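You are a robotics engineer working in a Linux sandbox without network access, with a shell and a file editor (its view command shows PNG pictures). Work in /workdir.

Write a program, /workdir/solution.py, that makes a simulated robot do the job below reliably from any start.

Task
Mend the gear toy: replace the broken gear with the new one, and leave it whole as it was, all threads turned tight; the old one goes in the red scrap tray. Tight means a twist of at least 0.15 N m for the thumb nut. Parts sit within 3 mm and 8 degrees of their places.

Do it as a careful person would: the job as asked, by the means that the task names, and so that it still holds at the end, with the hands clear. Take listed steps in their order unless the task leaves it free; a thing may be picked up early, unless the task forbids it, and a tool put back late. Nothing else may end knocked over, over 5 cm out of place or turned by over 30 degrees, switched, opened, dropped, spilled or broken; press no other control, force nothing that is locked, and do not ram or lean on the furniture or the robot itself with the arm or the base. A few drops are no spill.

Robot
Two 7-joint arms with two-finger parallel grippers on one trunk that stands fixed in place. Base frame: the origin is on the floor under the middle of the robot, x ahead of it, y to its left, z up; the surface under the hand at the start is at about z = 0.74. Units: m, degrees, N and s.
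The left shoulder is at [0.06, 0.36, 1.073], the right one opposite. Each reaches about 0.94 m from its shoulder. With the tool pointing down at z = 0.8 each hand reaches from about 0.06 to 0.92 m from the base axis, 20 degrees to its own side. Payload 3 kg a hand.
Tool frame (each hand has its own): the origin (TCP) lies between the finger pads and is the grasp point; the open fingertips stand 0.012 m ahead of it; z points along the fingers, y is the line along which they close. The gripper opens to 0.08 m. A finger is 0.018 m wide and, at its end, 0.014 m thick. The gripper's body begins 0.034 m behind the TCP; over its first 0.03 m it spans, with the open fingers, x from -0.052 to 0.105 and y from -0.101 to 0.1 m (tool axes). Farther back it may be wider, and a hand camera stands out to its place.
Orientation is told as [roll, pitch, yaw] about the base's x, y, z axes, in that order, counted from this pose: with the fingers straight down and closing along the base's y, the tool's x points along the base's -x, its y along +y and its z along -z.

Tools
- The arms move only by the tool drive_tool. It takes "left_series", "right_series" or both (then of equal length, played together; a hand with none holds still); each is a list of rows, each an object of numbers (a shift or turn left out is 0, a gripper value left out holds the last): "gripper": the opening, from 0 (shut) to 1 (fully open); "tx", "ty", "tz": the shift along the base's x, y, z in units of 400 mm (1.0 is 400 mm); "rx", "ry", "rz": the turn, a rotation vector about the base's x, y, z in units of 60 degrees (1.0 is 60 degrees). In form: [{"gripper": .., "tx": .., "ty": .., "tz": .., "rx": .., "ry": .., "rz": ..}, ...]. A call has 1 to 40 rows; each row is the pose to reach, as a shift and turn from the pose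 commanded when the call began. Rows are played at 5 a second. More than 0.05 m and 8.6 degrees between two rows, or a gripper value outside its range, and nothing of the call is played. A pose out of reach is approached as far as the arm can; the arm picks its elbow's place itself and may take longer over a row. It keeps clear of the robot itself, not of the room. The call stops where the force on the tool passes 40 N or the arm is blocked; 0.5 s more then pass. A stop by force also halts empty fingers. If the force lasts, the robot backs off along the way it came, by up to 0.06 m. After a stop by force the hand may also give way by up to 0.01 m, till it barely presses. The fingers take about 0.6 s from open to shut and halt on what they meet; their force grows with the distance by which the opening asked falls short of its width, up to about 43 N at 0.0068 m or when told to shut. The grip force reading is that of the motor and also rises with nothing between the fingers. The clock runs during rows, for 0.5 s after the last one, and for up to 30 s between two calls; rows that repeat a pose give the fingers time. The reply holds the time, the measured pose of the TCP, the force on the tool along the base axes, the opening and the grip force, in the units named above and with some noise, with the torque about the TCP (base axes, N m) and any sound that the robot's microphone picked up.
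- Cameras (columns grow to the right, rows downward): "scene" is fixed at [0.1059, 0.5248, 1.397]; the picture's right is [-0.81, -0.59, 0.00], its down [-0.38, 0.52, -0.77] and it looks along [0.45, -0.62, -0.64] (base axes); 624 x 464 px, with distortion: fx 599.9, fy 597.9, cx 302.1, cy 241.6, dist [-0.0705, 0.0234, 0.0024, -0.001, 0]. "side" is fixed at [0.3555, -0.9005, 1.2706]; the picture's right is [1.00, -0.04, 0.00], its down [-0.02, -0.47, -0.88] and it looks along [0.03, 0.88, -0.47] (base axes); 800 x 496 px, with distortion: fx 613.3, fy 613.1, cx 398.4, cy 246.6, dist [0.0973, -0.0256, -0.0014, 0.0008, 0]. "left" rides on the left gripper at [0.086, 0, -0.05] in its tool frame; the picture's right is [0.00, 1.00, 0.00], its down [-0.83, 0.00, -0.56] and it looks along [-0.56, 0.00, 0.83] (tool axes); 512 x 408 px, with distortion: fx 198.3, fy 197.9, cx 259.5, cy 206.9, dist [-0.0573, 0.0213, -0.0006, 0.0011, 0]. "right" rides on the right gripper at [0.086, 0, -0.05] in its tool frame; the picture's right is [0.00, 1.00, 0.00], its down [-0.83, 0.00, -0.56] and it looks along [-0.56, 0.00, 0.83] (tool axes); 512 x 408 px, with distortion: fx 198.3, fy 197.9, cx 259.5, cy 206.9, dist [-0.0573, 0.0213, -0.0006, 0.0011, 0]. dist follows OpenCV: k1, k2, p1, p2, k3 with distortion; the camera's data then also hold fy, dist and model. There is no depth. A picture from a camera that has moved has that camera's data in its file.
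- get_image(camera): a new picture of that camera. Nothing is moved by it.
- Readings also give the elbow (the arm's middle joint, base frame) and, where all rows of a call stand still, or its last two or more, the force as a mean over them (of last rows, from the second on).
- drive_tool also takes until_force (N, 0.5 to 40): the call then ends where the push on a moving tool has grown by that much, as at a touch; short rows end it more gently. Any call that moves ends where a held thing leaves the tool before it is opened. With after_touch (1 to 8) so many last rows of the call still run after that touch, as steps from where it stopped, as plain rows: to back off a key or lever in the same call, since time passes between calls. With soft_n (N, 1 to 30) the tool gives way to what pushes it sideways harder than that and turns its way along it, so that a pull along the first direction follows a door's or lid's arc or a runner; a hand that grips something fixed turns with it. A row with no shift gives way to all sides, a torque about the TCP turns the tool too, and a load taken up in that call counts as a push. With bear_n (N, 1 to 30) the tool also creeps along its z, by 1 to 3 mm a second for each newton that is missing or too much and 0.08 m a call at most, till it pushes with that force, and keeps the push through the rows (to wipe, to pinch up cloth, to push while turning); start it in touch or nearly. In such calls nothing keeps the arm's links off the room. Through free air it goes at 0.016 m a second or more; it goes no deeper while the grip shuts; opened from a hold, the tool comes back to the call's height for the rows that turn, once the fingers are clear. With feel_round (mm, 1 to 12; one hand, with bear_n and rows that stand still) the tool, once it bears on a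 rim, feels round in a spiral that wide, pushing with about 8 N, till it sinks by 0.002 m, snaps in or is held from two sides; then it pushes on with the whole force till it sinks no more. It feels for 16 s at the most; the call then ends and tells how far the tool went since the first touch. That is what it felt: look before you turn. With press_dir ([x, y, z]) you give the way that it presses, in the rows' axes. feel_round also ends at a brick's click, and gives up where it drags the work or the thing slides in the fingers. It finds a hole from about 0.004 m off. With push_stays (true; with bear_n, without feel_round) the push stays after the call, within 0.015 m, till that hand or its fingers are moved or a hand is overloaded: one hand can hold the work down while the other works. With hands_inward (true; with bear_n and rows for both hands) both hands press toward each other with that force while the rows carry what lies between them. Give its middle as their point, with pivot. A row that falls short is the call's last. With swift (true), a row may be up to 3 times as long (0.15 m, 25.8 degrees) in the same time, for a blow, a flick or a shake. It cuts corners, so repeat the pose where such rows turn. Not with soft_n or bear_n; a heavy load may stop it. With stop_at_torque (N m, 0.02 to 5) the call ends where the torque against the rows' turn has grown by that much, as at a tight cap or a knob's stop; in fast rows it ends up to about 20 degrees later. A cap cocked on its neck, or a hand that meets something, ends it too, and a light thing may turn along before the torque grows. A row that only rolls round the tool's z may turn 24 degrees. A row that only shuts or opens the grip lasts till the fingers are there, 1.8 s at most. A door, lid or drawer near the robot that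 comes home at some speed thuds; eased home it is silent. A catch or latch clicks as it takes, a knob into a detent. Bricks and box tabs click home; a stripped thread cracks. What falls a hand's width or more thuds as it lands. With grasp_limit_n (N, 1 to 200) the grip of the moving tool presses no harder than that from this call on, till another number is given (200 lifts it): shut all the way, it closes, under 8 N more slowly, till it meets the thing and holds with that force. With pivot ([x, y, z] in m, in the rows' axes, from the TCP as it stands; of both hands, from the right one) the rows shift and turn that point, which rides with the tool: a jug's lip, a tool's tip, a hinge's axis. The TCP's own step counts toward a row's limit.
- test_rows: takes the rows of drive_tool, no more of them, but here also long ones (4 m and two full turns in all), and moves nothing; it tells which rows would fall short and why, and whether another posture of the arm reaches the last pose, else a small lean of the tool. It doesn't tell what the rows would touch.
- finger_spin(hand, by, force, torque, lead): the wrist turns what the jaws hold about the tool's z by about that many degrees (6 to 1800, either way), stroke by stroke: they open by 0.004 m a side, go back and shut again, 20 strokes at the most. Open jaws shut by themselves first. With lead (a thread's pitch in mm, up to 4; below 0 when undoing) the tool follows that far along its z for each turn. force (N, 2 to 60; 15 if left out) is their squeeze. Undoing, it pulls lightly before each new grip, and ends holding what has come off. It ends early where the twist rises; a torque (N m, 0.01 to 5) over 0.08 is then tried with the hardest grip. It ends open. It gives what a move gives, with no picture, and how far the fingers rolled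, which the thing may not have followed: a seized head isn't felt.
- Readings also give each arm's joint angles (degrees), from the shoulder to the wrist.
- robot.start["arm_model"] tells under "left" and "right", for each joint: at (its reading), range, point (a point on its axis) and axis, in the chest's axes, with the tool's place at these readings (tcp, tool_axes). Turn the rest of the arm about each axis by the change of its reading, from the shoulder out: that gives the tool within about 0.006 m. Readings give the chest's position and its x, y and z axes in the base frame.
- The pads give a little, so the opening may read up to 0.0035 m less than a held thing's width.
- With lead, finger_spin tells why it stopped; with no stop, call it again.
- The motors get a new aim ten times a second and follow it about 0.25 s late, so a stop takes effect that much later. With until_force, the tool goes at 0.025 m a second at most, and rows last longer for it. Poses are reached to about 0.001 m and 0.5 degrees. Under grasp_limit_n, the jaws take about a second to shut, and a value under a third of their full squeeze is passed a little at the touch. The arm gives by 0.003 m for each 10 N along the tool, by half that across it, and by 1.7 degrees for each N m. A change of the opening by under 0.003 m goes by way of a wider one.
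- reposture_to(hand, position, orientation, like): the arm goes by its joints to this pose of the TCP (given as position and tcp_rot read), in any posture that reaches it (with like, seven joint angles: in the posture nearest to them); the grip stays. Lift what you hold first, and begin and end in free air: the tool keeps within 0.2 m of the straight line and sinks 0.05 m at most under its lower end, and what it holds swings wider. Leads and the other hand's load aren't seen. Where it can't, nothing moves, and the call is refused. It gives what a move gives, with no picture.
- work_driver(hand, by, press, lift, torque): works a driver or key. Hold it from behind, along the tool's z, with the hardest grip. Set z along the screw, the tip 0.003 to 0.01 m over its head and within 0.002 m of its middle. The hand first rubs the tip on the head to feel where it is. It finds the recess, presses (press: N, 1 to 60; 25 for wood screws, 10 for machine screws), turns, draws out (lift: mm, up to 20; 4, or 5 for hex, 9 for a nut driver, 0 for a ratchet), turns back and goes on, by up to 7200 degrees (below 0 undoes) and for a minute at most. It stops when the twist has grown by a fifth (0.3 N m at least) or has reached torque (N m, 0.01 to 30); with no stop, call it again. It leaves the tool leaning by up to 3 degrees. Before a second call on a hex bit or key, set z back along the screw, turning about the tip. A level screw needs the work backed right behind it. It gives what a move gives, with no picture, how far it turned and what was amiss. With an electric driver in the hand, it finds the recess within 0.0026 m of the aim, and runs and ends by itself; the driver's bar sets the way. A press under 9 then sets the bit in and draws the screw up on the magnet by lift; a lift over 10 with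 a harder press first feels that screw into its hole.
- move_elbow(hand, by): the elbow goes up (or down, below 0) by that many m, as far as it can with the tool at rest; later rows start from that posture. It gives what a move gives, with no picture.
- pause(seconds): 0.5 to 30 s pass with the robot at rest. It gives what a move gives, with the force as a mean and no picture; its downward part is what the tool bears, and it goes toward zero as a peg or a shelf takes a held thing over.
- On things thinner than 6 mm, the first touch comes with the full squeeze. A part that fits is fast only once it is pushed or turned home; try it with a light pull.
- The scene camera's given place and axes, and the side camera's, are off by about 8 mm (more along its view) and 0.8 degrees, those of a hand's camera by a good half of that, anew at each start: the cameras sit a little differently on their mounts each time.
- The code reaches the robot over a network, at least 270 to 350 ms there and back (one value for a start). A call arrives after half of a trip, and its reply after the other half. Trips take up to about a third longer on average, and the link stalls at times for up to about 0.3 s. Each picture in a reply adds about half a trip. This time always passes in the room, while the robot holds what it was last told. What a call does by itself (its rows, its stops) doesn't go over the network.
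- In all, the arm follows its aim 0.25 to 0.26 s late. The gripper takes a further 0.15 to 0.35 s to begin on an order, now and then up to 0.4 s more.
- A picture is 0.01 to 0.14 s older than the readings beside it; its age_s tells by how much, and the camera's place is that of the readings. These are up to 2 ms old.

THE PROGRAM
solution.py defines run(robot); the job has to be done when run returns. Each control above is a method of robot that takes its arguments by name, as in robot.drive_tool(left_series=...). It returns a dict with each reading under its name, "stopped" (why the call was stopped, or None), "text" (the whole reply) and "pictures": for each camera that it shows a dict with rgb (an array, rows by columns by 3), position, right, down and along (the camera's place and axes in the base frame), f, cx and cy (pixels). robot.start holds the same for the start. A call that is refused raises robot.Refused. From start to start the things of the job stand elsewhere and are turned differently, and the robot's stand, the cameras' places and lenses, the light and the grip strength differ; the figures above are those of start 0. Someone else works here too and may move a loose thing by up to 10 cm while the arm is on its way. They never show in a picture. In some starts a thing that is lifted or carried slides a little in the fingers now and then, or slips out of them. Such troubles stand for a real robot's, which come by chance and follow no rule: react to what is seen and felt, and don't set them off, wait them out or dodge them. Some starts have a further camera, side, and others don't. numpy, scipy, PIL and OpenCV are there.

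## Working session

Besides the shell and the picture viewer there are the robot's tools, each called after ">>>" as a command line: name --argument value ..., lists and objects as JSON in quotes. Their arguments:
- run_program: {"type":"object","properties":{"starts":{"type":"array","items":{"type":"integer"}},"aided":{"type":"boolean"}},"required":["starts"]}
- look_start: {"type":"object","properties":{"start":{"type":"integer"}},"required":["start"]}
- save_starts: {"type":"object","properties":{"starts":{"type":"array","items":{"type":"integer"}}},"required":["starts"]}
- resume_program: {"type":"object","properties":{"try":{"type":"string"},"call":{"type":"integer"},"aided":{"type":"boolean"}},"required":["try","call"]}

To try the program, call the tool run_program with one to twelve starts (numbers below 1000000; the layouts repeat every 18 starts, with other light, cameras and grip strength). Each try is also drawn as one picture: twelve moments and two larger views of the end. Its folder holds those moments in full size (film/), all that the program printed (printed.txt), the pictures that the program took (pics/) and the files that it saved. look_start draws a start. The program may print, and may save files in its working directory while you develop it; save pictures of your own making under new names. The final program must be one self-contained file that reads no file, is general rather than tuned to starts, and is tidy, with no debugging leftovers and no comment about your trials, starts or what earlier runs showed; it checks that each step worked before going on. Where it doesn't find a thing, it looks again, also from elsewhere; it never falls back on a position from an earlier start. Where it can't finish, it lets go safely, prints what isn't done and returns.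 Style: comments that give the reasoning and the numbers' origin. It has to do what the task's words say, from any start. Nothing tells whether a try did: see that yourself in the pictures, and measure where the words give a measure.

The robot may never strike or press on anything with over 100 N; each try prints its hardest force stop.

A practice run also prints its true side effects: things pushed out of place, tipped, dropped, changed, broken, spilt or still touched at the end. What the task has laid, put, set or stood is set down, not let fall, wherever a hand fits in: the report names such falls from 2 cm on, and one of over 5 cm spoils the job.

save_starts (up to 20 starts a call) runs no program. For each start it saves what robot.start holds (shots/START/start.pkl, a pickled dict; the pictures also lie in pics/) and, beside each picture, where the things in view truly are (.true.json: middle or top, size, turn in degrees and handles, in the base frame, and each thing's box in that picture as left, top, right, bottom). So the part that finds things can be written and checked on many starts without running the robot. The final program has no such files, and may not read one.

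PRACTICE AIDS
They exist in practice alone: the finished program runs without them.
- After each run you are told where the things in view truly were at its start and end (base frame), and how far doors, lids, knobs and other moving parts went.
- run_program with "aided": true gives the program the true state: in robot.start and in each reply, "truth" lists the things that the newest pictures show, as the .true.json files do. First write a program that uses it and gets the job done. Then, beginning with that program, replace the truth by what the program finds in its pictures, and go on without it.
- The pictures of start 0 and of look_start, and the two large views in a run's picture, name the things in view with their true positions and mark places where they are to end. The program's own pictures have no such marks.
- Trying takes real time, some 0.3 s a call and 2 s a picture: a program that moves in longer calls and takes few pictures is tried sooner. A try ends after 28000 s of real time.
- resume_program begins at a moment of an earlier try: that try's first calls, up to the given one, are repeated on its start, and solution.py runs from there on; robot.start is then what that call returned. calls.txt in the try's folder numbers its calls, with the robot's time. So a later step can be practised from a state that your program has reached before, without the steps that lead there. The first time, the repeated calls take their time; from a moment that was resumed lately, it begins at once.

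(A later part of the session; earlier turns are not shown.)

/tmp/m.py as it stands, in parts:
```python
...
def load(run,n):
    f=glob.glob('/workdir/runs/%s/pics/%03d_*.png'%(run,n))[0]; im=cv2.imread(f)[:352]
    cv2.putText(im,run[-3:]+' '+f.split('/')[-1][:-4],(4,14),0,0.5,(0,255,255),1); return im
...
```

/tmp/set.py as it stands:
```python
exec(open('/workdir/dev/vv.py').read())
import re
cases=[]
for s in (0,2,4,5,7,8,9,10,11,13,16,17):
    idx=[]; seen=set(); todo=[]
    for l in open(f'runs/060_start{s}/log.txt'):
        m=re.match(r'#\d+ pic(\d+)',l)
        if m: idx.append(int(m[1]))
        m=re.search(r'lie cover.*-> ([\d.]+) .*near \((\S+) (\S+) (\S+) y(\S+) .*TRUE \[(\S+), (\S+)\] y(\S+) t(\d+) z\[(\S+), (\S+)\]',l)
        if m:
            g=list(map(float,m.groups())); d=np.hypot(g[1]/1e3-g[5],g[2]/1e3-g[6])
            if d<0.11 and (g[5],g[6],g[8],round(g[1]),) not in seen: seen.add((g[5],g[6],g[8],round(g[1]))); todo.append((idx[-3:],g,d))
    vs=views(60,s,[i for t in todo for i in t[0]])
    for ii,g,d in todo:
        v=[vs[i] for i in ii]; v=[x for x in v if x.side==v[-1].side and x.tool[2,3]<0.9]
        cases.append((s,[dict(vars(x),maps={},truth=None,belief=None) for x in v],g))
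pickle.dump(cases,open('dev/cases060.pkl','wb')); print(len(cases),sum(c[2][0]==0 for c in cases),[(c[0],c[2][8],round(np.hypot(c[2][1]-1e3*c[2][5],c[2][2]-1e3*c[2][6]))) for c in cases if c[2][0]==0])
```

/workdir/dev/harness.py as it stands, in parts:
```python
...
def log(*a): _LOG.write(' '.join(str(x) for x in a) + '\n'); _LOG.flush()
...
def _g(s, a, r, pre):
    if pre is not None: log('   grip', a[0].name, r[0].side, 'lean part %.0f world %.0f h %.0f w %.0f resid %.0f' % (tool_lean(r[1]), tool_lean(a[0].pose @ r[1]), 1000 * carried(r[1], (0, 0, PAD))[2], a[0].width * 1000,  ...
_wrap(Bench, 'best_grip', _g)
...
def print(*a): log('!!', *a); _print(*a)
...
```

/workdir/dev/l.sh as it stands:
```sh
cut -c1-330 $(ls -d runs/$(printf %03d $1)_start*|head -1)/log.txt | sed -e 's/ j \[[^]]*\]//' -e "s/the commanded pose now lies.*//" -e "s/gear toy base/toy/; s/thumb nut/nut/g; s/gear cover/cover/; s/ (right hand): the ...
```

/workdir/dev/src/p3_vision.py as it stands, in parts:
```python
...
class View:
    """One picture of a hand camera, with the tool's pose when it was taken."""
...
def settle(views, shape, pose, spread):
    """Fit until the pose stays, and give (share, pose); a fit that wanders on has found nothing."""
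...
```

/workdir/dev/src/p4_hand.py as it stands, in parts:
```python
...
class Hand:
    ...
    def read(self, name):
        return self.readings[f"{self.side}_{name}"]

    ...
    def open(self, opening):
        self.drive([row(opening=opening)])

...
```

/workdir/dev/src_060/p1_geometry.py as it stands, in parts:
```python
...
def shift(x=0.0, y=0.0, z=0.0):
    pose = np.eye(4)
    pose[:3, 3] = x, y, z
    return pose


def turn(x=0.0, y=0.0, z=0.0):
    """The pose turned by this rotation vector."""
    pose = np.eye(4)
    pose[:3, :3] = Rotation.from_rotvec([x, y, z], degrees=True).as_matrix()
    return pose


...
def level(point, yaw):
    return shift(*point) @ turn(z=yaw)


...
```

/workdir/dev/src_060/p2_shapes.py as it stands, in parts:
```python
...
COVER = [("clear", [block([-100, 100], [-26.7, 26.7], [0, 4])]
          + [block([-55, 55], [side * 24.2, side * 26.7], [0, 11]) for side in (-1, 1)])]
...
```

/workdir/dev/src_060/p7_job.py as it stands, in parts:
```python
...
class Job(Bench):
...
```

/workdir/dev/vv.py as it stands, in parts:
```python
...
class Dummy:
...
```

>>> run_program --starts '[19,20,21,23,24,27,29,30,32,33]' --aided true

```text
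start 19: the program ran to its end; ended at 1327 s after 545 calls; force stops 0; side effects: none; picture: runs/061_start19/film.png
truly, at the start (base frame, m): gear toy base middle [0.578, -0.124, 0.777], turned -123.0 degrees; crank gear middle [0.601, -0.088, 0.788], turned -108.0 degrees; flower gear middle [0.556, -0.159, 0.788], turned -108.0 degrees; new gear middle [0.673, -0.373, 0.759], turned -139.0 degrees; gear cover middle [0.578, -0.124, 0.795], turned -123.0 degrees; thumb nut middle [0.624, -0.053, 0.801], turned -123.0 degrees; thumb nut middle [0.533, -0.194, 0.801], turned -123.0 degrees; crank middle [0.598, -0.099, 0.819], turned -108.0 degrees; flower wheel middle [0.555, -0.161, 0.816], turned -108.0 degrees; broken gear middle [0.581, -0.125, 0.778], turned -123.0 degrees; scrap top [0.695, 0.162, 0.753], turned -89.0 degrees; red scrap tray middle [0.695, 0.162, 0.761], turned -89.0 degrees; repair board middle [0.618, -0.109, 0.744], turned -89.0 degrees; tennis ball middle [0.676, 0.407, 0.777], turned 58.0 degrees; white odds dish middle [0.676, 0.407, 0.751], turned -121.0 degrees
truly, at the end (base frame, m): gear toy base middle [0.579, -0.121, 0.777], turned -123.0 degrees; crank gear middle [0.602, -0.086, 0.788], turned -112.0 degrees; flower gear middle [0.557, -0.157, 0.788], turned -112.0 degrees; new gear middle [0.673, -0.373, 0.759], turned -139.0 degrees; gear cover middle [0.57, -0.099, 0.792], turned -123.0 degrees; thumb nut middle [0.601, 0.113, 0.756], turned 3.0 degrees; thumb nut middle [0.714, -0.3, 0.756], turned -4.0 degrees; crank middle [0.54, 0.066, 0.771], turned -78.0 degrees; flower wheel middle [0.55, -0.389, 0.768], turned -108.0 degrees; broken gear middle [0.581, -0.122, 0.778], turned -121.0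 degrees; scrap top [0.696, 0.162, 0.753], turned -89.0 degrees; repair board middle [0.618, -0.108, 0.744], turned -89.0 degrees; red scrap tray middle [0.696, 0.162, 0.761], turned -89.0 degrees; tennis ball middle [0.676, 0.407, 0.777], turned 58.0 degrees; white odds dish middle [0.676, 0.407, 0.751], turned -121.0 degrees; gear toy leaflet middle [0.928, -0.127, 0.873], turned -86.0 degrees
Trying again: the left hand met something on its way down.
Trying again: the cover isn't where it was.
Trying again: the right hand met something on its way down.
Trying again: the left hand met something on its way down.
Trying again: the left hand met something on its way down.
Trying again: the right hand met something on its way down.
Trying again: the left hand met something on its way down.
GAVE UP the right hand met something on its way down
DONE 1326.5 real 1876 cpu 124 mem 244

start 20: the program ran to its end; ended at 1002 s after 435 calls; force stops 0; side effects: none; picture: runs/061_start20/film.png
truly, at the start (base frame, m): gear toy base middle [0.404, -0.146, 0.777], turned -88.0 degrees; crank gear middle [0.403, -0.104, 0.788], turned -73.0 degrees; flower gear middle [0.406, -0.188, 0.788], turned -73.0 degrees; new gear middle [0.522, -0.392, 0.759], turned -175.0 degrees; gear cover middle [0.404, -0.146, 0.795], turned -88.0 degrees; thumb nut middle [0.401, -0.062, 0.801], turned -88.0 degrees; thumb nut middle [0.407, -0.23, 0.801], turned -88.0 degrees; crank middle [0.406, -0.114, 0.819], turned -73.0 degrees; flower wheel middle [0.407, -0.19, 0.816], turned -73.0 degrees; broken gear middle [0.407, -0.146, 0.778], turned -88.0 degrees; scrap top [0.489, 0.107, 0.753], turned -90.0 degrees; red scrap tray middle [0.489, 0.107, 0.761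], turned -90.0 degrees; repair board middle [0.408, -0.162, 0.744], turned -90.0 degrees; gear toy leaflet middle [0.735, -0.187, 0.873], turned -101.0 degrees; tennis ball middle [0.703, 0.315, 0.777], turned 96.0 degrees; white odds dish middle [0.703, 0.315, 0.751], turned -83.0 degrees
truly, at the end (base frame, m): gear toy base middle [0.405, -0.146, 0.777], turned -87.0 degrees; crank gear middle [0.403, -0.104, 0.788], turned -76.0 degrees; flower gear middle [0.407, -0.188, 0.788], turned -74.0 degrees; new gear middle [0.522, -0.392, 0.759], turned -175.0 degrees; gear cover middle [0.405, -0.146, 0.795], turned -88.0 degrees; thumb nut middle [0.489, -0.013, 0.756], turned 34.0 degrees; thumb nut middle [0.537, -0.076, 0.756], turned 24.0 degrees; crank middle [0.354, 0.052, 0.771], turned -72.0 degrees; flower wheel middle [0.427, -0.414, 0.768], turned -74.0 degrees; broken gear middle [0.408, -0.146, 0.778], turned -86.0 degrees; scrap top [0.49, 0.107, 0.753], turned -90.0 degrees; repair board middle [0.408, -0.162, 0.744], turned -90.0 degrees; red scrap tray middle [0.49, 0.107, 0.761], turned -90.0 degrees; gear toy leaflet middle [0.735, -0.187, 0.873], turned -101.0 degrees; tennis ball middle [0.703, 0.315, 0.777], turned 96.0 degrees; white odds dish middle [0.703, 0.315, 0.751], turned -83.0 degrees
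Trying again: the right hand met something on its way down.
Trying again: the right hand met something on its way down.
DONE 1001.3 real 1409 cpu 95 mem 244

start 21: the program ran to its end; ended at 838 s after 368 calls; force stops 1, the hardest at 40 N; side effects: none; picture: runs/061_start21/film.png
truly, at the start (base frame, m): gear toy base middle [0.437, -0.175, 0.777], turned -100.0 degrees; crank gear middle [0.445, -0.134, 0.788], turned -85.0 degrees; flower gear middle [0.43, -0.216, 0.788], turned -85.0 degrees; new gear middle [0.468, -0.34, 0.759], turned 55.0 degrees; gear cover middle [0.437, -0.175, 0.795], turned -100.0 degrees; thumb nut middle [0.452, -0.092, 0.801], turned -100.0 degrees; thumb nut middle [0.423, -0.258, 0.801], turned -100.0 degrees; crank middle [0.445, -0.144, 0.819], turned -85.0 degrees; flower wheel middle [0.43, -0.218, 0.816], turned -85.0 degrees; broken gear middle [0.44, -0.176, 0.778], turned -100.0 degrees; scrap top [0.531, 0.035, 0.753], turned 87.0 degrees; red scrap tray middle [0.531, 0.035, 0.761], turned 87.0 degrees; repair board middle [0.469, -0.129, 0.744], turned -89.0 degrees; gear toy leaflet middle [0.835, -0.005, 0.873], turned -79.0 degrees
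truly, at the end (base frame, m): gear toy base middle [0.452, -0.176, 0.777], turned -101.0 degrees; crank gear middle [0.46, -0.135, 0.788], turned -86.0 degrees; flower gear middle [0.443, -0.217, 0.788], turned -87.0 degrees; new gear middle [0.477, -0.342, 0.759], turned 54.0 degrees; gear cover middle [0.473, -0.181, 0.792], turned -102.0 degrees; thumb nut middle [0.448, 0.138, 0.756], turned 35.0 degrees; thumb nut middle [0.558, -0.379, 0.756], turned 7.0 degrees; crank middle [0.397, 0.0, 0.765], turned -89.0 degrees; flower wheel middle [0.456, -0.441, 0.768], turned -87.0 degrees; broken gear middle [0.455, -0.177, 0.778], turned -101.0 degrees; scrap top [0.551, 0.031, 0.753], turned 85.0 degrees; red scrap tray middle [0.551, 0.031, 0.761], turned 85.0 degrees; folded red t-shirt middle [0.628, 0.694, 0.77], turned -89.0 degrees; folded red t-shirt middle [0.632, 0.698, 0.75], turned -91.0 degrees; repair board middle [0.483, -0.131, 0.744], turned -91.0 degrees; tennis ball middle [0.726, 0.383, 0.777], turned 90.0 degrees
Trying again: the cover is nowhere to be seen.
Trying again: no hand can reach the cover.
Trying again: no hand can reach the cover.
Trying again: no hand can reach the cover.
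Trying again: the cover isn't where it was.
Trying again: no hand can reach the cover.
Trying again: the cover isn't where it was.
GAVE UP no hand can reach the cover
DONE 837.0 real 1161 cpu 72 mem 246

start 23: the program ran to its end; ended at 1005 s after 417 calls; force stops 0; side effects: none; picture: runs/061_start23/film.png
truly, at the start (base frame, m): gear toy base middle [0.467, -0.05, 0.777], turned -99.0 degrees; crank gear middle [0.473, -0.008, 0.788], turned -84.0 degrees; flower gear middle [0.461, -0.091, 0.788], turned -84.0 degrees; new gear middle [0.561, -0.237, 0.759], turned -10.0 degrees; gear cover middle [0.467, -0.05, 0.795], turned -99.0 degrees; thumb nut middle [0.48, 0.033, 0.801], turned -99.0 degrees; thumb nut middle [0.454, -0.133, 0.801], turned -99.0 degrees; crank middle [0.474, -0.019, 0.819], turned -84.0 degrees; flower wheel middle [0.461, -0.093, 0.816], turned -84.0 degrees; broken gear middle [0.47, -0.05, 0.778], turned -99.0 degrees; scrap top [0.394, 0.148, 0.753], turned -34.0 degrees; red scrap tray middle [0.394, 0.148, 0.761], turned -34.0 degrees; gear toy leaflet middle [0.778, 0.086, 0.873], turned -100.0 degrees; repair board middle [0.417, -0.016, 0.744], turned -89.0 degrees; tennis ball middle [0.609, 0.492, 0.777], turned 102.0 degrees; white odds dish middle [0.609, 0.492, 0.751], turned -77.0 degrees
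truly, at the end (base frame, m): gear toy base middle [0.467, -0.048, 0.777], turned -98.0 degrees; crank gear middle [0.473, -0.007, 0.788], turned -86.0 degrees; flower gear middle [0.46, -0.09, 0.788], turned -86.0 degrees; new gear middle [0.561, -0.236, 0.759], turned -10.0 degrees; gear cover middle [0.466, -0.049, 0.795], turned -98.0 degrees; thumb nut middle [0.376, 0.025, 0.756], turned 159.0 degrees; thumb nut middle [0.325, -0.062, 0.756], turned 18.0 degrees; crank middle [0.539, 0.163, 0.771], turned -84.0 degrees; flower wheel middle [0.488, -0.314, 0.768], turned -84.0 degrees; broken gear middle [0.47, -0.049, 0.778], turned -98.0 degrees; scrap top [0.394, 0.148, 0.753], turned -34.0 degrees; repair board middle [0.418, -0.016, 0.744], turned -89.0 degrees; red scrap tray middle [0.394, 0.148, 0.761], turned -34.0 degrees; gear toy leaflet middle [0.778, 0.086, 0.873], turned -100.0 degrees; sample pot plant middle [0.874, -0.34, 0.851], turned -90.0 degrees
Trying again: the left hand met something on its way down.
Trying again: the right hand met something on its way down.
Trying again: the left hand met something on its way down.
DONE 1003.9 real 1440 cpu 79 mem 245

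start 24: the program ran to its end; ended at 893 s after 355 calls; force stops 0; side effects: none; picture: runs/061_start24/film.png
truly, at the start (base frame, m): gear toy base middle [0.38, -0.002, 0.777], turned -85.0 degrees; crank gear middle [0.376, 0.04, 0.788], turned -70.0 degrees; flower gear middle [0.384, -0.044, 0.788], turned -70.0 degrees; new gear middle [0.417, -0.183, 0.759], turned 124.0 degrees; gear cover middle [0.38, -0.002, 0.795], turned -85.0 degrees; thumb nut middle [0.372, 0.082, 0.801], turned -85.0 degrees; thumb nut middle [0.388, -0.085, 0.801], turned -85.0 degrees; crank middle [0.38, 0.03, 0.819], turned -70.0 degrees; flower wheel middle [0.385, -0.045, 0.816], turned -70.0 degrees; broken gear middle [0.383, -0.001, 0.778], turned -85.0 degrees; scrap top [0.533, 0.125, 0.753], turned 90.0 degrees; red scrap tray middle [0.533, 0.125, 0.761], turned 90.0 degrees; gear toy leaflet middle [0.747, 0.068, 0.873], turned -89.0 degrees; tennis ball middle [0.57, 0.516, 0.777], turned 104.0 degrees; repair board middle [0.41, 0.003, 0.744], turned -90.0 degrees; white odds dish middle [0.57, 0.516, 0.751], turned -75.0 degrees
truly, at the end (base frame, m): gear toy base middle [0.382, -0.002, 0.777], turned -84.0 degrees; crank gear middle [0.377, 0.04, 0.788], turned -71.0 degrees; flower gear middle [0.385, -0.044, 0.788], turned -70.0 degrees; new gear middle [0.417, -0.183, 0.759], turned 124.0 degrees; gear cover middle [0.4, 0.015, 0.792], turned -84.0 degrees; thumb nut middle [0.413, 0.226, 0.756], turned -6.0 degrees; thumb nut middle [0.515, -0.302, 0.756], turned 7.0 degrees; crank middle [0.504, 0.29, 0.771], turned -69.0 degrees; flower wheel middle [0.427, -0.276, 0.768], turned -70.0 degrees; broken gear middle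 [0.384, -0.001, 0.778], turned -84.0 degrees; scrap top [0.533, 0.125, 0.753], turned 90.0 degrees; repair board middle [0.411, 0.003, 0.744], turned -90.0 degrees; red scrap tray middle [0.533, 0.125, 0.761], turned 90.0 degrees; gear toy leaflet middle [0.747, 0.068, 0.873], turned -89.0 degrees; sample pot plant middle [0.874, -0.34, 0.851], turned -90.0 degrees
Trying again: the cover isn't where it was.
Trying again: the cover isn't where it was.
Trying again: the cover isn't where it was.
Trying again: the cover isn't where it was.
Trying again: the cover isn't where it was.
Trying again: the cover isn't where it was.
Trying again: the cover isn't where it was.
GAVE UP the cover isn't where it was
DONE 891.9 real 1264 cpu 74 mem 246

start 27: the program ran to its end; ended at 1218 s after 520 calls; force stops 0; side effects: none; picture: runs/061_start27/film.png
truly, at the start (base frame, m): gear toy base middle [0.475, -0.226, 0.777], turned -71.0 degrees; crank gear middle [0.461, -0.187, 0.788], turned -56.0 degrees; flower gear middle [0.489, -0.266, 0.788], turned -56.0 degrees; new gear middle [0.615, -0.181, 0.759], turned 60.0 degrees; gear cover middle [0.475, -0.226, 0.795], turned -71.0 degrees; thumb nut middle [0.447, -0.147, 0.801], turned -71.0 degrees; thumb nut middle [0.502, -0.306, 0.801], turned -71.0 degrees; crank middle [0.467, -0.196, 0.819], turned -56.0 degrees; flower wheel middle [0.49, -0.268, 0.816], turned -56.0 degrees; broken gear middle [0.478, -0.225, 0.778], turned -71.0 degrees; scrap top [0.581, 0.022, 0.753], turned -88.0 degrees; red scrap tray middle [0.581, 0.022, 0.761], turned -88.0 degrees; repair board middle [0.508, -0.25, 0.744], turned -88.0 degrees; gear toy leaflet middle [0.854, -0.104, 0.873], turned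 -74.0 degrees
truly, at the end (base frame, m): gear toy base middle [0.476, -0.227, 0.777], turned -70.0 degrees; crank gear middle [0.463, -0.187, 0.788], turned -58.0 degrees; flower gear middle [0.491, -0.266, 0.788], turned -58.0 degrees; new gear middle [0.615, -0.181, 0.759], turned 60.0 degrees; gear cover middle [0.458, -0.225, 0.793], turned -70.0 degrees; thumb nut middle [0.55, -0.125, 0.756], turned 50.0 degrees; thumb nut middle [0.614, -0.313, 0.756], turned 55.0 degrees; crank middle [0.429, -0.035, 0.771], turned -70.0 degrees; flower wheel middle [0.613, -0.452, 0.768], turned -56.0 degrees; broken gear middle [0.479, -0.226, 0.778], turned -70.0 degrees; scrap top [0.581, 0.021, 0.753], turned -88.0 degrees; repair board middle [0.508, -0.251, 0.744], turned -88.0 degrees; red scrap tray middle [0.581, 0.021, 0.761], turned -88.0 degrees; tennis ball middle [0.751, 0.294, 0.777], turned 67.0 degrees; white odds dish middle [0.751, 0.294, 0.751], turned -112.0 degrees; gear toy leaflet middle [0.854, -0.104, 0.873], turned -74.0 degrees
Trying again: the cover is nowhere to be seen.
Trying again: the cover isn't where it was.
Trying again: no hand can take the cover.
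Trying again: the cover isn't where it was.
Trying again: the cover isn't where it was.
Trying again: no hand can take the cover.
Trying again: the cover isn't where it was.
GAVE UP no hand can take the cover
DONE 1216.8 real 1665 cpu 117 mem 245

start 29: the program ran to its end; ended at 983 s after 438 calls; force stops 1, the hardest at 40 N; side effects: none; picture: runs/061_start29/film.png
truly, at the start (base frame, m): gear toy base middle [0.369, -0.26, 0.777], turned -83.0 degrees; crank gear middle [0.364, -0.218, 0.788], turned -68.0 degrees; flower gear middle [0.374, -0.302, 0.788], turned -68.0 degrees; new gear middle [0.409, -0.061, 0.759], turned 70.0 degrees; gear cover middle [0.369, -0.26, 0.795], turned -83.0 degrees; thumb nut middle [0.359, -0.177, 0.801], turned -83.0 degrees; thumb nut middle [0.379, -0.343, 0.801], turned -83.0 degrees; crank middle [0.368, -0.228, 0.819], turned -68.0 degrees; flower wheel middle [0.375, -0.303, 0.816], turned -68.0 degrees; broken gear middle [0.372, -0.26, 0.778], turned -83.0 degrees; scrap top [0.523, -0.075, 0.753], turned -113.0 degrees; red scrap tray middle [0.523, -0.075, 0.761], turned -113.0 degrees; repair board middle [0.415, -0.135, 0.744], turned -92.0 degrees; gear toy leaflet middle [0.749, -0.126, 0.873], turned -90.0 degrees
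truly, at the end (base frame, m): gear toy base middle [0.369, -0.26, 0.777], turned -83.0 degrees; crank gear middle [0.364, -0.218, 0.788], turned -70.0 degrees; flower gear middle [0.375, -0.302, 0.788], turned -70.0 degrees; new gear middle [0.41, -0.061, 0.759], turned 70.0 degrees; gear cover middle [0.369, -0.26, 0.795], turned -83.0 degrees; thumb nut middle [0.362, 0.012, 0.756], turned 49.0 degrees; thumb nut middle [0.4, -0.526, 0.756], turned -99.0 degrees; crank middle [0.329, -0.06, 0.771], turned -67.0 degrees; flower wheel middle [0.489, -0.489, 0.768], turned -68.0 degrees; broken gear middle [0.372, -0.259, 0.778], turned -82.0 degrees; scrap top [0.525, -0.072, 0.753], turned -112.0 degrees; repair board middle [0.415, -0.135, 0.744], turned -92.0 degrees; tennis ball middle [0.462, 0.369, 0.777], turned 94.0 degrees; red scrap tray middle [0.525, -0.072, 0.761], turned -112.0 degrees; white odds dish middle [0.462, 0.369, 0.751], turned -85.0 degrees; chassis middle [0.439, -0.12, 0.578], turned -88.0 degrees
Trying again: the cover isn't where it was.
Trying again: the cover isn't where it was.
Trying again: the cover isn't where it was.
Trying again: the cover isn't where it was.
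Trying again: the cover isn't where it was.
Trying again: the cover isn't where it was.
DONE 981.9 real 1445 cpu 81 mem 241

start 30: the program ran to its end; ended at 1403 s after 557 calls; force stops 0; side effects: none; picture: runs/061_start30/film.png
truly, at the start (base frame, m): gear toy base middle [0.496, -0.085, 0.777], turned -102.0 degrees; crank gear middle [0.505, -0.044, 0.788], turned -87.0 degrees; flower gear middle [0.487, -0.126, 0.788], turned -87.0 degrees; new gear middle [0.468, -0.313, 0.759], turned -169.0 degrees; gear cover middle [0.496, -0.085, 0.795], turned -102.0 degrees; thumb nut middle [0.514, -0.003, 0.801], turned -102.0 degrees; thumb nut middle [0.478, -0.167, 0.801], turned -102.0 degrees; crank middle [0.506, -0.054, 0.819], turned -87.0 degrees; flower wheel middle [0.487, -0.128, 0.816], turned -87.0 degrees; broken gear middle [0.499, -0.085, 0.778], turned -102.0 degrees; scrap top [0.47, 0.127, 0.753], turned 178.0 degrees; red scrap tray middle [0.47, 0.127, 0.761], turned 178.0 degrees; repair board middle [0.459, -0.047, 0.744], turned -90.0 degrees; gear toy leaflet middle [0.808, 0.048, 0.873], turned -85.0 degrees
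truly, at the end (base frame, m): gear toy base middle [0.496, -0.083, 0.777], turned -102.0 degrees; crank gear middle [0.505, -0.042, 0.788], turned -91.0 degrees; flower gear middle [0.488, -0.124, 0.788], turned -92.0 degrees; new gear middle [0.468, -0.313, 0.759], turned -169.0 degrees; gear cover middle [0.482, -0.063, 0.793], turned -102.0 degrees; thumb nut middle [0.362, 0.075, 0.756], turned 38.0 degrees; thumb nut middle [0.576, -0.201, 0.756], turned -8.0 degrees; crank middle [0.476, 0.278, 0.771], turned -88.0 degrees; flower wheel middle [0.563, -0.352, 0.768], turned -87.0 degrees; broken gear middle [0.498, -0.084, 0.778], turned -101.0 degrees; scrap top [0.47, 0.127, 0.753], turned 178.0 degrees; repair board middle [0.459, -0.047, 0.744], turned -90.0 degrees; red scrap tray middle [0.47, 0.127, 0.761], turned 178.0 degrees; tennis ball middle [0.769, 0.387, 0.777], turned 66.0 degrees; white odds dish middle [0.769, 0.387, 0.751], turned -113.0 degrees; gear toy leaflet middle [0.808, 0.048, 0.873], turned -85.0 degrees
Trying again: the left hand met something on its way down.
Trying again: the right hand met something on its way down.
Trying again: the left hand met something on its way down.
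Trying again: the right hand met something on its way down.
Trying again: the left hand met something on its way down.
Trying again: the right hand met something on its way down.
Trying again: the left hand met something on its way down.
GAVE UP the right hand met something on its way down
DONE 1403.0 real 1890 cpu 115 mem 244

start 32: the program ran to its end; ended at 819 s after 371 calls; force stops 0; side effects: none; picture: runs/061_start32/film.png
truly, at the start (base frame, m): gear toy base middle [0.387, -0.182, 0.777], turned -81.0 degrees; crank gear middle [0.381, -0.14, 0.788], turned -66.0 degrees; flower gear middle [0.394, -0.223, 0.788], turned -66.0 degrees; new gear middle [0.558, -0.459, 0.759], turned 11.0 degrees; gear cover middle [0.387, -0.182, 0.795], turned -81.0 degrees; thumb nut middle [0.374, -0.098, 0.801], turned -81.0 degrees; thumb nut middle [0.4, -0.265, 0.801], turned -81.0 degrees; crank middle [0.385, -0.15, 0.819], turned -66.0 degrees; flower wheel middle [0.394, -0.225, 0.816], turned -66.0 degrees; broken gear middle [0.39, -0.181, 0.778], turned -81.0 degrees; scrap top [0.507, 0.068, 0.753], turned -92.0 degrees; gear toy leaflet middle [0.778, -0.13, 0.873], turned -100.0 degrees; red scrap tray middle [0.507, 0.068, 0.761], turned -92.0 degrees; repair board middle [0.419, -0.2, 0.744], turned -92.0 degrees; tennis ball middle [0.552, 0.325, 0.777], turned 84.0 degrees; white odds dish middle [0.552, 0.325, 0.751], turned -95.0 degrees
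truly, at the end (base frame, m): gear toy base middle [0.387, -0.183, 0.777], turned -80.0 degrees; crank gear middle [0.378, -0.142, 0.788], turned -67.0 degrees; flower gear middle [0.393, -0.224, 0.788], turned -66.0 degrees; new gear middle [0.558, -0.459, 0.759], turned 11.0 degrees; gear cover middle [0.406, -0.171, 0.792], turned -80.0 degrees; thumb nut middle [0.386, 0.089, 0.756], turned 67.0 degrees; thumb nut middle [0.527, -0.311, 0.756], turned 40.0 degrees; crank middle [0.353, 0.014, 0.771], turned -81.0 degrees; flower wheel middle [0.462, -0.44, 0.768], turned -66.0 degrees; broken gear middle [0.389, -0.182, 0.778], turned -79.0 degrees; scrap top [0.507, 0.068, 0.753], turned -92.0 degrees; repair board middle [0.419, -0.2, 0.744], turned -92.0 degrees; tennis ball middle [0.552, 0.325, 0.777], turned 84.0 degrees; red scrap tray middle [0.507, 0.068, 0.761], turned -92.0 degrees; white odds dish middle [0.552, 0.325, 0.751], turned -95.0 degrees; gear toy leaflet middle [0.778, -0.13, 0.873], turned -100.0 degrees
Trying again: the cover isn't where it was.
Trying again: the cover isn't where it was.
Trying again: the cover isn't where it was.
Trying again: the cover isn't where it was.
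Trying again: the cover isn't where it was.
Trying again: the cover isn't where it was.
Trying again: the cover isn't where it was.
GAVE UP the cover isn't where it was
DONE 818.7 real 1257 cpu 71 mem 243

start 33: the program ran to its end; ended at 668 s after 295 calls; force stops 1, the hardest at 40 N; side effects: none; picture: runs/061_start33/film.png
truly, at the start (base frame, m): gear toy base middle [0.38, -0.089, 0.777], turned -90.0 degrees; crank gear middle [0.38, -0.047, 0.788], turned -75.0 degrees; flower gear middle [0.381, -0.131, 0.788], turned -75.0 degrees; new gear middle [0.494, -0.236, 0.759], turned 116.0 degrees; gear cover middle [0.38, -0.089, 0.795], turned -90.0 degrees; thumb nut middle [0.38, -0.005, 0.801], turned -90.0 degrees; thumb nut middle [0.381, -0.173, 0.801], turned -90.0 degrees; crank middle [0.383, -0.058, 0.819], turned -75.0 degrees; flower wheel middle [0.381, -0.133, 0.816], turned -75.0 degrees; broken gear middle [0.383, -0.089, 0.778], turned -90.0 degrees; scrap top [0.474, 0.161, 0.753], turned -90.0 degrees; red scrap tray middle [0.474, 0.161, 0.761], turned -90.0 degrees; gear toy leaflet middle [0.743, 0.01, 0.873], turned -87.0 degrees; repair board middle [0.396, -0.11, 0.744], turned -90.0 degrees; sample pot plant middle [0.874, -0.44, 0.851], turned -90.0 degrees
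truly, at the end (base frame, m): gear toy base middle [0.381, -0.091, 0.777], turned -88.0 degrees; crank gear middle [0.379, -0.049, 0.788], turned -73.0 degrees; flower gear middle [0.382, -0.133, 0.788], turned -73.0 degrees; new gear middle [0.494, -0.236, 0.759], turned 116.0 degrees; gear cover middle [0.404, -0.084, 0.791], turned -88.0 degrees; thumb nut middle [0.439, 0.275, 0.756], turned 65.0 degrees; thumb nut middle [0.524, -0.388, 0.756], turned -31.0 degrees; crank middle [0.329, 0.103, 0.771], turned -74.0 degrees; flower wheel middle [0.463, -0.338, 0.768], turned -75.0 degrees; broken gear middle [0.384, -0.091, 0.778], turned -88.0 degrees; scrap top [0.475, 0.161, 0.753], turned -90.0 degrees; red scrap tray middle [0.475, 0.161, 0.761], turned -90.0 degrees; sample pot plant middle [0.874, -0.44, 0.851], turned -90.0 degrees; repair board middle [0.396, -0.11, 0.744], turned -90.0 degrees; gear toy leaflet middle [0.743, 0.01, 0.873], turned -87.0 degrees; tennis ball middle [0.634, 0.42, 0.777], turned 101.0 degrees
Trying again: no hand can reach the cover.
Trying again: no hand can reach the cover.
Trying again: no hand can reach the cover.
Trying again: no hand can reach the cover.
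Trying again: no hand can reach the cover.
Trying again: no hand can reach the cover.
Trying again: no hand can reach the cover.
GAVE UP no hand can reach the cover
DONE 667.8 real 1022 cpu 63 mem 246
```

```bash
cd /workdir; F='s/TRUE/T/; s/near ([^)]*)//; s/Trying again: //; s/change ([^)]*)//; s/lean part//; s/ j \[[^]]*\]//; s/the commanded pose now lies.*//; s/ (\(right\|left\) hand): the force on the tool changed by as much as was asked//; s/down False sure False//'; for s in 21 29 33; do echo "--- $s"; grep -B3 -A1 "40 N\|passed\|force limit" runs/061_start$s/log.txt | grep -v "pic[0-9]" | sed "$F" | cut -c1-220 | head -5; done; for s in 19 24; do echo "--- $s";  awk '/DRAG/{c++} c>='$([ $s = 19 ] && echo 2 || echo 1) runs/061_start$s/log.txt | grep -v "pic[0-9]" | sed "$F" | cut -c1-170 | head -14; done
```

```text
--- 21
#349 800s l x3 [0.3312, 0.1879, 0.7619] [4.6, 1.4, -88.6] w 0.0693 F [-0.2, 0.8, 1.0] Tz -0.01 {'until_force': 6} 
#350 801s l x2 [0.3326, 0.1884, 0.7596] [4.1, 1.7, -89.1] w 0.0693 F [0.3, 0.6, 0.1] Tz -0.03 {'until_force': 6} 
#351 802s l x2 [0.3319, 0.1886, 0.7589] [4.6, 1.4, -88.6] w 0.0693 F [0.4, -0.3, 0.0] Tz -0.03 {'until_force': 6} 
#352 804s l x2 [0.3303, 0.1886, 0.7609] [4.3, 1.4, -88.9] w 0.017 F [-6.45, 0.99, 3.84] Tz 0.01 {'grasp_limit_n': 25} ['stopped in row 1 (left hand): the force on the tool passed its limit at 40 N (the readings are from 
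#353 805s l x1 [0.3268, 0.1887, 0.7607] [4.1, 1.6, -89.4] w 0.0697 F [0.05, 0.25, -0.1] Tz 0.01  
--- 29
#395 892s r x8 [0.4514, -0.2341, 0.8625] [-0.1, -0.2, 99.9] w 0.0 F [0.1, -0.4, 0.4] Tz -0.02  
#396 895s r x10 [0.4518, -0.2337, 0.7829] [0.1, 0.1, -173.6] w 0.0 F [-0.5, -0.7, 0.6] Tz -0.01  
#397 898s r x12 [0.4518, -0.2332, 0.7653] [0.1, 0.1, -173.6] w 0.0 F [0.2, -0.5, -0.6] Tz -0.01 {'until_force': 2} ["stopped in row 11; 
#398 902s r x30 [0.4749, -0.2304, 0.7662] [0.0, 0.0, -173.5] w 0.0109 F [0.3, 0.3, 0.5] Tz 0.0 {'bear_n': 4} ['stopped in row 19 (right hand): the force on the tool passed its limit at 40 N (the readings are from after t
#399 904s r x4 [0.4737, -0.23, 0.8106] [0.1, -0.1, -173.5] w 0.0002 F [0.6, 0.7, -0.1] Tz -0.03  
--- 33
#226 521s r x8 [0.4638, -0.0904, 0.8634] [-0.1, 0.2, 117.4] w 0.0 F [0.4, -0.2, 0.5] Tz -0.02  
#227 524s r x8 [0.466, -0.0893, 0.7829] [-0.2, -0.1, -177.2] w 0.0 F [-0.1, 0.4, 0.1] Tz -0.01  
#228 527s r x12 [0.4641, -0.0908, 0.7654] [-0.2, 0.0, -177.2] w 0.0 F [0.5, -0.4, -0.2] Tz -0.03 {'until_force': 2} ["stopped in row 11; 
#229 528s r x30 [0.4668, -0.0896, 0.7653] [-0.1, -0.1, -177.2] w 0.0096 F [0.6, 0.0, 0.3] Tz 0.0 {'bear_n': 4} ['stopped in row 4 (right hand): the force on the tool passed its limit at 40 N (the readings are from after 
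#230 530s r x4 [0.4657, -0.0884, 0.8107] [-0.1, 0.0, -177.2] w 0.0 F [0.4, 0.1, -0.6] Tz -0.02  
--- 19
   DRAG (571.2 -105.6 788.0 y-123.2 t53.1)
#237 540s r x5 [0.5718, -0.1052, 0.8388] [0.0, -0.3, -32.9] w 0.0379 F [-1.0, 0.5, -0.6] Tz -0.02  
#238 542s r x21 [0.5723, -0.1052, 0.8288] [-0.1, -0.2, -33.0] w 0.0004 F [-0.4, -0.2, 0.3] Tz -0.01 {'until_force': 2} ["stopped in row 7; 
#239 549s r x30 [0.5391, -0.0835, 0.8333] [0.0, -0.3, -33.0] w 0.0004 F [0.8, -0.3, 2.6] Tz -0.01 {'bear_n': 4} 
#240 550s r x4 [0.5376, -0.0838, 0.8763] [-0.1, -0.2, -33.0] w 0.0004 F [0.3, 0.2, -0.3] Tz -0.01  
#241 553s r x5 [0.5385, -0.0836, 0.8663] [-0.1, -0.1, -40.1] w 0.0798 F [0.2, -0.1, 0.2] Tz -0.03  
#243 556s r x10 [0.5386, -0.0834, 0.8628] [0.1, 0.1, 75.2] w 0.0798 F [-0.2, -0.4, -0.2] Tz -0.02  
#245 560s r x10 [0.5374, -0.0838, 0.8639] [-0.3, -0.1, -170.2] w 0.0798 F [-0.7, 0.2, 0.7] Tz -0.01  
   lie cover -> 0.57 (571.1 -106.1 788.5 y-122.8 t52.6)   T [0.567, -0.103] y-123.0 t53 z[0.767, 0.817]
   DRAG (571.1 -106.1 788.5 y-122.8 t52.6)
#247 564s r x7 [0.5706, -0.1067, 0.8382] [0.1, 0.2, 147.2] w 0.0322 F [-0.8, -0.8, 0.4] Tz 0.04  
#248 566s r x21 [0.5708, -0.1065, 0.8288] [0.2, 0.2, 147.2] w 0.0 F [0.4, -0.4, 0.7] Tz 0.01 {'until_force': 2} ["stopped in row 7; 
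#249 573s r x30 [0.5371, -0.0846, 0.833] [0.1, 0.3, 147.2] w 0.0 F [-0.3, 0.0, 5.8] Tz -0.01 {'bear_n': 4} 
#250 575s r x4 [0.538, -0.0845, 0.8757] [0.2, 0.2, 147.1] w 0.0 F [-0.4, -1.0, 0.7] Tz 0.0  
--- 24
   DRAG (394.7 14.0 788.9 y-83.6 t54.0)
#210 486s r x7 [0.3948, 0.0139, 0.838] [-0.6, 0.0, 6.7] w 0.0321 F [0.0, -0.4, -0.1] Tz -0.01  
#211 488s r x21 [0.3946, 0.014, 0.8293] [-0.6, 0.0, 6.7] w 0.0001 F [-0.6, -0.3, 1.1] Tz -0.02 {'until_force': 2} ["stopped in row 7; 
#212 495s r x30 [0.4352, 0.0186, 0.8331] [-0.5, 0.1, 6.7] w 0.0002 F [-0.1, -0.2, 2.9] Tz 0.03 {'bear_n': 4} 
#213 497s r x4 [0.4349, 0.0174, 0.8759] [-0.6, 0.0, 6.7] w 0.0001 F [0.7, 0.1, -0.1] Tz 0.0  
#214 501s r x18 [0.4735, -0.4315, 0.9312] [0.3, 0.0, -48.8] w 0.0001 F [0.4, 0.3, -0.8] Tz 0.04  
#215 506s l x21 [0.435, 0.0185, 0.8648] [-0.1, 0.0, 27.6] w 0.0795 F [0.3, 0.1, -0.6] Tz -0.03  
#217 510s l x10 [0.4344, 0.0182, 0.8629] [0.0, 0.1, -87.4] w 0.0795 F [-0.3, -0.3, -0.1] Tz 0.0  
#219 514s l x10 [0.4332, 0.0185, 0.8644] [-0.1, 0.0, 157.8] w 0.0795 F [0.6, 0.7, -0.7] Tz -0.03  
   lie cover -> 0.00 (434.4 18.5 788.9 y-83.6 t54.0)   T [0.399, 0.015] y-84.0 t54 z[0.767, 0.817]
!! the cover isn't where it was.
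#221 517s l x2 [0.4335, 0.0186, 0.8789] [-0.1, 0.0, 157.8] w 0.0795 F [-0.5, 0.4, 0.4] Tz 0.01  
#222 522s l x17 [0.4745, 0.4333, 0.9305] [0.1, 0.1, -149.7] w 0.0795 F [0.2, -1.0, -0.7] Tz -0.02  
#223 527s r x22 [0.3936, 0.0153, 0.864] [0.1, 0.1, -21.7] w 0.0794 F [-0.4, -0.8, 0.0] Tz -0.01  
```

```bash
cd /workdir; python3 - <<'EOF'
import re
for s in (19,20,21,23,24,27,29,30,32,33):
    L=open(f'runs/061_start{s}/log.txt').read().split('\n'); out=[]; last=None
    for i,l in enumerate(L):
        m=re.search(r'TRUE \[(\S+), (\S+)\] y\S+ t(\d+)',l)
        if m and 'cover' in l: last=m
        if l.startswith('DROP'): out.append('|D')
        if 'DRAG' in l:
            t=re.search(r' t([\d.]+)',l)[1]; b=None
            for k in L[i+1:i+14]:
                if 'bear_n' in k: b=k;break
                if k.startswith('!!'): break
            n=next((re.search(r'-> (\S+).*TRUE \[(\S+), (\S+)\] y\S+ t(\d+)',k) for k in L[i+1:i+30] if 'lie cover' in k),None)
            if b and n and last: out.append('t%s>%s d%d s%s%s'%(last[3],n[4],1e3*((float(n[2])-float(last[1]))**2+(float(n[3])-float(last[2]))**2)**.5,n[1][1:],'!40' if '40 N' in b else ''))
            else: out.append('x')
    print(s,*out[:14])
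EOF
F='s/TRUE/T/; s/near ([^)]*)//; s/Trying again: //; s/ j \[[^]]*\]//; s/down False sure False//'; grep -h "lie cover" runs/06[01]_start*/log.txt | python3 -c "
import sys,re
T=[];F=[]
for l in sys.stdin:
    m=re.search(r'-> (\S+) \((\S+) (\S+) .*TRUE \[(\S+), (\S+)\]',l)
    if m and float(m[1])>0:
        g=list(map(float,m.groups())); (T if abs(g[1]-1e3*g[3])+abs(g[2]-1e3*g[4])<20 else F).append(g[0])
print('true',len(T),sorted(T)[:22]);print('false',sorted(F))"; grep "DRAG\|lie cover" runs/061_start33/log.txt | sed "$F" | cut -c1-150 | head -7; sed -n '/#226/,/#230/p' runs/061_start33/log.txt | cut -c1-600 | tail -2
```

```text
19 |D t53>53 d1 s.56 t53>53 d1 s.57 t53>53 d1 s.61 t53>53 d0 s.64 t53>53 d1 s.59 t53>53 d0 s.00 t53>53 d0 s.53 t53>53 d0 s.59 t53>54 d1 s.59 t54>54 d0 s.56 t54>54 d0 s.56 t54>54 d0 s.49 t54>54 d0 s.79
20 |D t55>54 d1 s.77 t54>53 d0 s.78 t53>53 d0 s.78 t53>53 d0 s.57 t53>52 d1 s.74 t52>52 d1 s.77 t52>53 d0 s.76 t53>14 d22 s.87 t14>31 d17 s.85 |D t16>16 d25 s.87
21 |D x x x x x
23 |D t52>51 d0 s.81 t51>50 d2 s.71 t50>52 d2 s.84 t52>52 d0 s.81 t52>52 d0 s.84 t52>51 d2 s.82 t51>51 d1 s.83 t51>50 d1 s.74 t50>50 d1 s.83 t50>50 d1 s.89 t50>50 d0 s.86 t50>48 d2 s.87
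24 |D t54>54 d0 s.00 t54>53 d0 s.00 t53>53 d1 s.00 t53>53 d0 s.00 t53>53 d0 s.00 t53>53 d0 s.00 t53>53 d0 s.00 t53>53 d0 s.00
27 |D t0>0 d30 s.75 |D t60>59 d0 s.00 t59>59 d0 s.69 t59>59 d0 s.71 t59>59 d0 s.66 t59>59 d0 s.70 t59>59 d0 s.73 t59>59 d0 s.00 t59>59 d0 s.00 t59>59 d0 s.75 t59>59 d0 s.67 t59>59 d0 s.75
29 |D t56>54 d1 s.00 t54>54 d0 s.00 t54>53 d0 s.00 t53>53 d0 s.00 t53>53 d0 s.00 t53>53 d1 s.00 t53>52 d1 s.72 t52>52 d0 s.76 t52>50 d2 s.59 |D t0>0 d12 s.82!40 t0>0 d25 s.80
30 |D t0>0 d31 s.77 |D t55>54 d1 s.81 t54>54 d0 s.72 t54>54 d0 s.83 t54>55 d0 s.84 t55>54 d1 s.79 t54>54 d0 s.78 t54>55 d0 s.84 t55>55 d0 s.79 t55>55 d1 s.84 t55>55 d0 s.84 t55>55 d1 s.83
32 |D t52>51 d0 s.45 t51>53 d1 s.00 t53>53 d0 s.00 t53>53 d1 s.00 t53>53 d1 s.00 t53>53 d0 s.00 t53>53 d0 s.00 t53>52 d1 s.00 t52>51 d1 s.00
33 |D t0>0 d1 s.75!40 t0>0 d26 s.80 |D x x x x x x x x
true 188 [0.45, 0.49, 0.49, 0.51, 0.52, 0.52, 0.52, 0.52, 0.53, 0.53, 0.53, 0.54, 0.55, 0.56, 0.56, 0.56, 0.56, 0.56, 0.57, 0.57, 0.57, 0.58]
false [0.37, 0.41, 0.43, 0.43, 0.43, 0.44, 0.44, 0.44, 0.44, 0.44, 0.45]
   lie cover -> 0.74 (464.2 -91.0 749.0 y-87.2 t0.0) down False sure True  T [0.465, -0.091] y-87.0 t0 z[0.749, 0.76]
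   DRAG (464.2 -91.0 749.0 y-87.2 t0.0)
   lie cover -> 0.75 (465.4 -90.8 749.0 y-87.3 t0.0) down False sure True  T [0.466, -0.091] y-87.0 t0 z[0.749, 0.76]
   DRAG (465.4 -90.8 749.0 y-87.3 t0.0)
   lie cover -> 0.80 (491.3 -87.8 749.0 y-87.1 t0.0) down False sure True  T [0.492, -0.088] y-87.0 t0 z[0.749, 0.76]
   lie cover -> 0.00 (399.2 -84.2 749.0 y-87.0 t0.0) down False sure True  T [0.404, -0.084] y-88.0 t48 z[0.767, 0.815]
   lie cover -> 0.00 (380.6 -90.6 749.0 y-88.1 t0.0) down False sure True  T [0.404, -0.084] y-88.0 t48 z[0.767, 0.815]
#229 528s r x30 [0.4668, -0.0896, 0.7653] [-0.1, -0.1, -177.2] w 0.0096 F [0.6, 0.0, 0.3] Tz 0.0 j [-10, 35, 37, 134, -113, 129] {'bear_n': 4} ['stopped in row 4 (right hand): the force on the tool passed its limit at 40 N (the readings are from after the stop); the commanded pose is now the measured one']
#230 530s r x4 [0.4657, -0.0884, 0.8107] [-0.1, 0.0, -177.2] w 0.0 F [0.4, 0.1, -0.6] Tz -0.02 j [-16, 29, 45, 136, -119, 132]  
```

```bash
cd /workdir; for s in 20 27 30; do grep -h "bear_n': 4" runs/061_start$s/log.txt | awk '{ if ($7+0<0.80) print }' | cut -c1-80; done
sed -e 's/(0,2,4,5,7,8,9,10,11,13,16,17)/(19,21,24,27,29,32,33)/; s/060_start/061_start/; s/views(60,/views(61,/; s/cases060/cases061/' -e 's/if d<0.11 and/if d<0.11 and (g[0]<0.5 or len(todo)<1) and len(todo)<5 and/' /tmp/set.py > /tmp/set2.py; python3 /tmp/set2.py | cut -c1-300
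cat > /tmp/ev3.py <<'EOF'
exec(open('/workdir/dev/vv.py').read())
j=Job(Dummy(60,0)); cases=pickle.load(open('dev/cases061.pkl','rb'))+[c for c in pickle.load(open('dev/cases060.pkl','rb')) if 40<c[2][8]<70 and c[2][0]<0.5]
out=[]
for s,vs,g in cases:
    if not 40<g[8]<70: continue
    v=[]
    for x in vs: y=View.__new__(View); vars(y).update(x); v.append(y)
    r=[]
    for side in (1,-1):
        T=level((g[5],g[6],(g[9]+g[10])/2),g[7])@turn(x=side*g[8])@shift(z=-0.0055)
        r.append(settle(v,COVER,T,j.cover.tumbling)[0])
    out.append('%d:t%d %.2f>%.2f'%(s,g[8],g[0],max(r)))
print(*out)
EOF
python3 /tmp/ev3.py; sed -n '/^def settle/,/^$/p' dev/src/p3_vision.py | head -20
```

```text
#227 524s r x30 [0.4573, -0.1283, 0.7934] [-0.2, 0.2, 4.0] w 0.0 F [0.3, 1.0, -0
#237 548s r x30 [0.4582, -0.1293, 0.7956] [-0.2, -0.2, -176.9] w 0.0 F [0.2, 0.7
#247 573s r x30 [0.4593, -0.128, 0.7901] [0.0, 0.1, 3.1] w 0.0 F [-0.3, 0.2, 0.7
#320 759s r x30 [0.4582, -0.1304, 0.786] [0.2, 0.1, 92.3] w 0.0 F [-1.3, 0.4, 4.
#330 785s r x30 [0.4834, -0.128, 0.7721] [0.0, -0.1, 2.3] w 0.0 F [-0.5, -1.7, 3
#387 906s r x30 [0.5286, -0.1571, 0.7743] [0.0, 0.1, -175.2] w 0.0 F [-1.7, -0.7
#214 499s r x30 [0.369, -0.2873, 0.7653] [-0.1, 0.4, 20.8] w 0.0002 F [1.2, 1.5,
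#212 493s r x30 [0.3819, -0.0376, 0.7652] [0.0, 0.1, -12.7] w 0.0001 F [1.4, 0.1
28 20 [(19, 53.0, 35), (21, 52.0, 7), (21, 52.0, 22), (24, 54.0, 36), (24, 53.0, 36), (24, 53.0, 35), (24, 53.0, 35), (27, 60.0, 4), (27, 60.0, 20), (27, 60.0, 38), (27, 60.0, 20), (29, 54.0, 35), (29, 54.0, 35), (29, 53.0, 35), (29, 53.0, 35), (32, 53.0, 37), (32, 53.0, 35), (32, 53.0, 35), (33, 48
19:t53 0.63>0.64 19:t53 0.00>0.60 19:t54 0.49>0.48 21:t52 0.00>0.64 21:t52 0.00>0.52 24:t54 0.80>0.87 24:t54 0.00>0.49 24:t53 0.00>0.52 24:t53 0.00>0.53 24:t53 0.00>0.51 27:t60 0.00>0.61 27:t60 0.00>0.56 27:t60 0.00>0.61 27:t60 0.00>0.54 29:t56 0.62>0.62 29:t54 0.00>0.46 29:t54 0.00>0.46 29:t53 0.00>0.50 29:t53 0.00>0.60 32:t52 0.49>0.48 32:t51 0.45>0.43 32:t53 0.00>0.41 32:t53 0.00>0.39 32:t53 0.00>0.39 33:t48 0.00>0.66 33:t48 0.00>0.57 5:t62 0.00>0.77 5:t62 0.00>0.63 17:t45 0.00>0.47
def settle(views, shape, pose, spread):
    """Fit until the pose stays, and give (share, pose); a fit that wanders on has found nothing."""
    for _ in range(4):
        last = pose
        pose, share = fit(views, shape, last, spread)
        if alike(last, pose, 2.5 * MM, 4):
            return share, pose
    return 0.0, pose
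```

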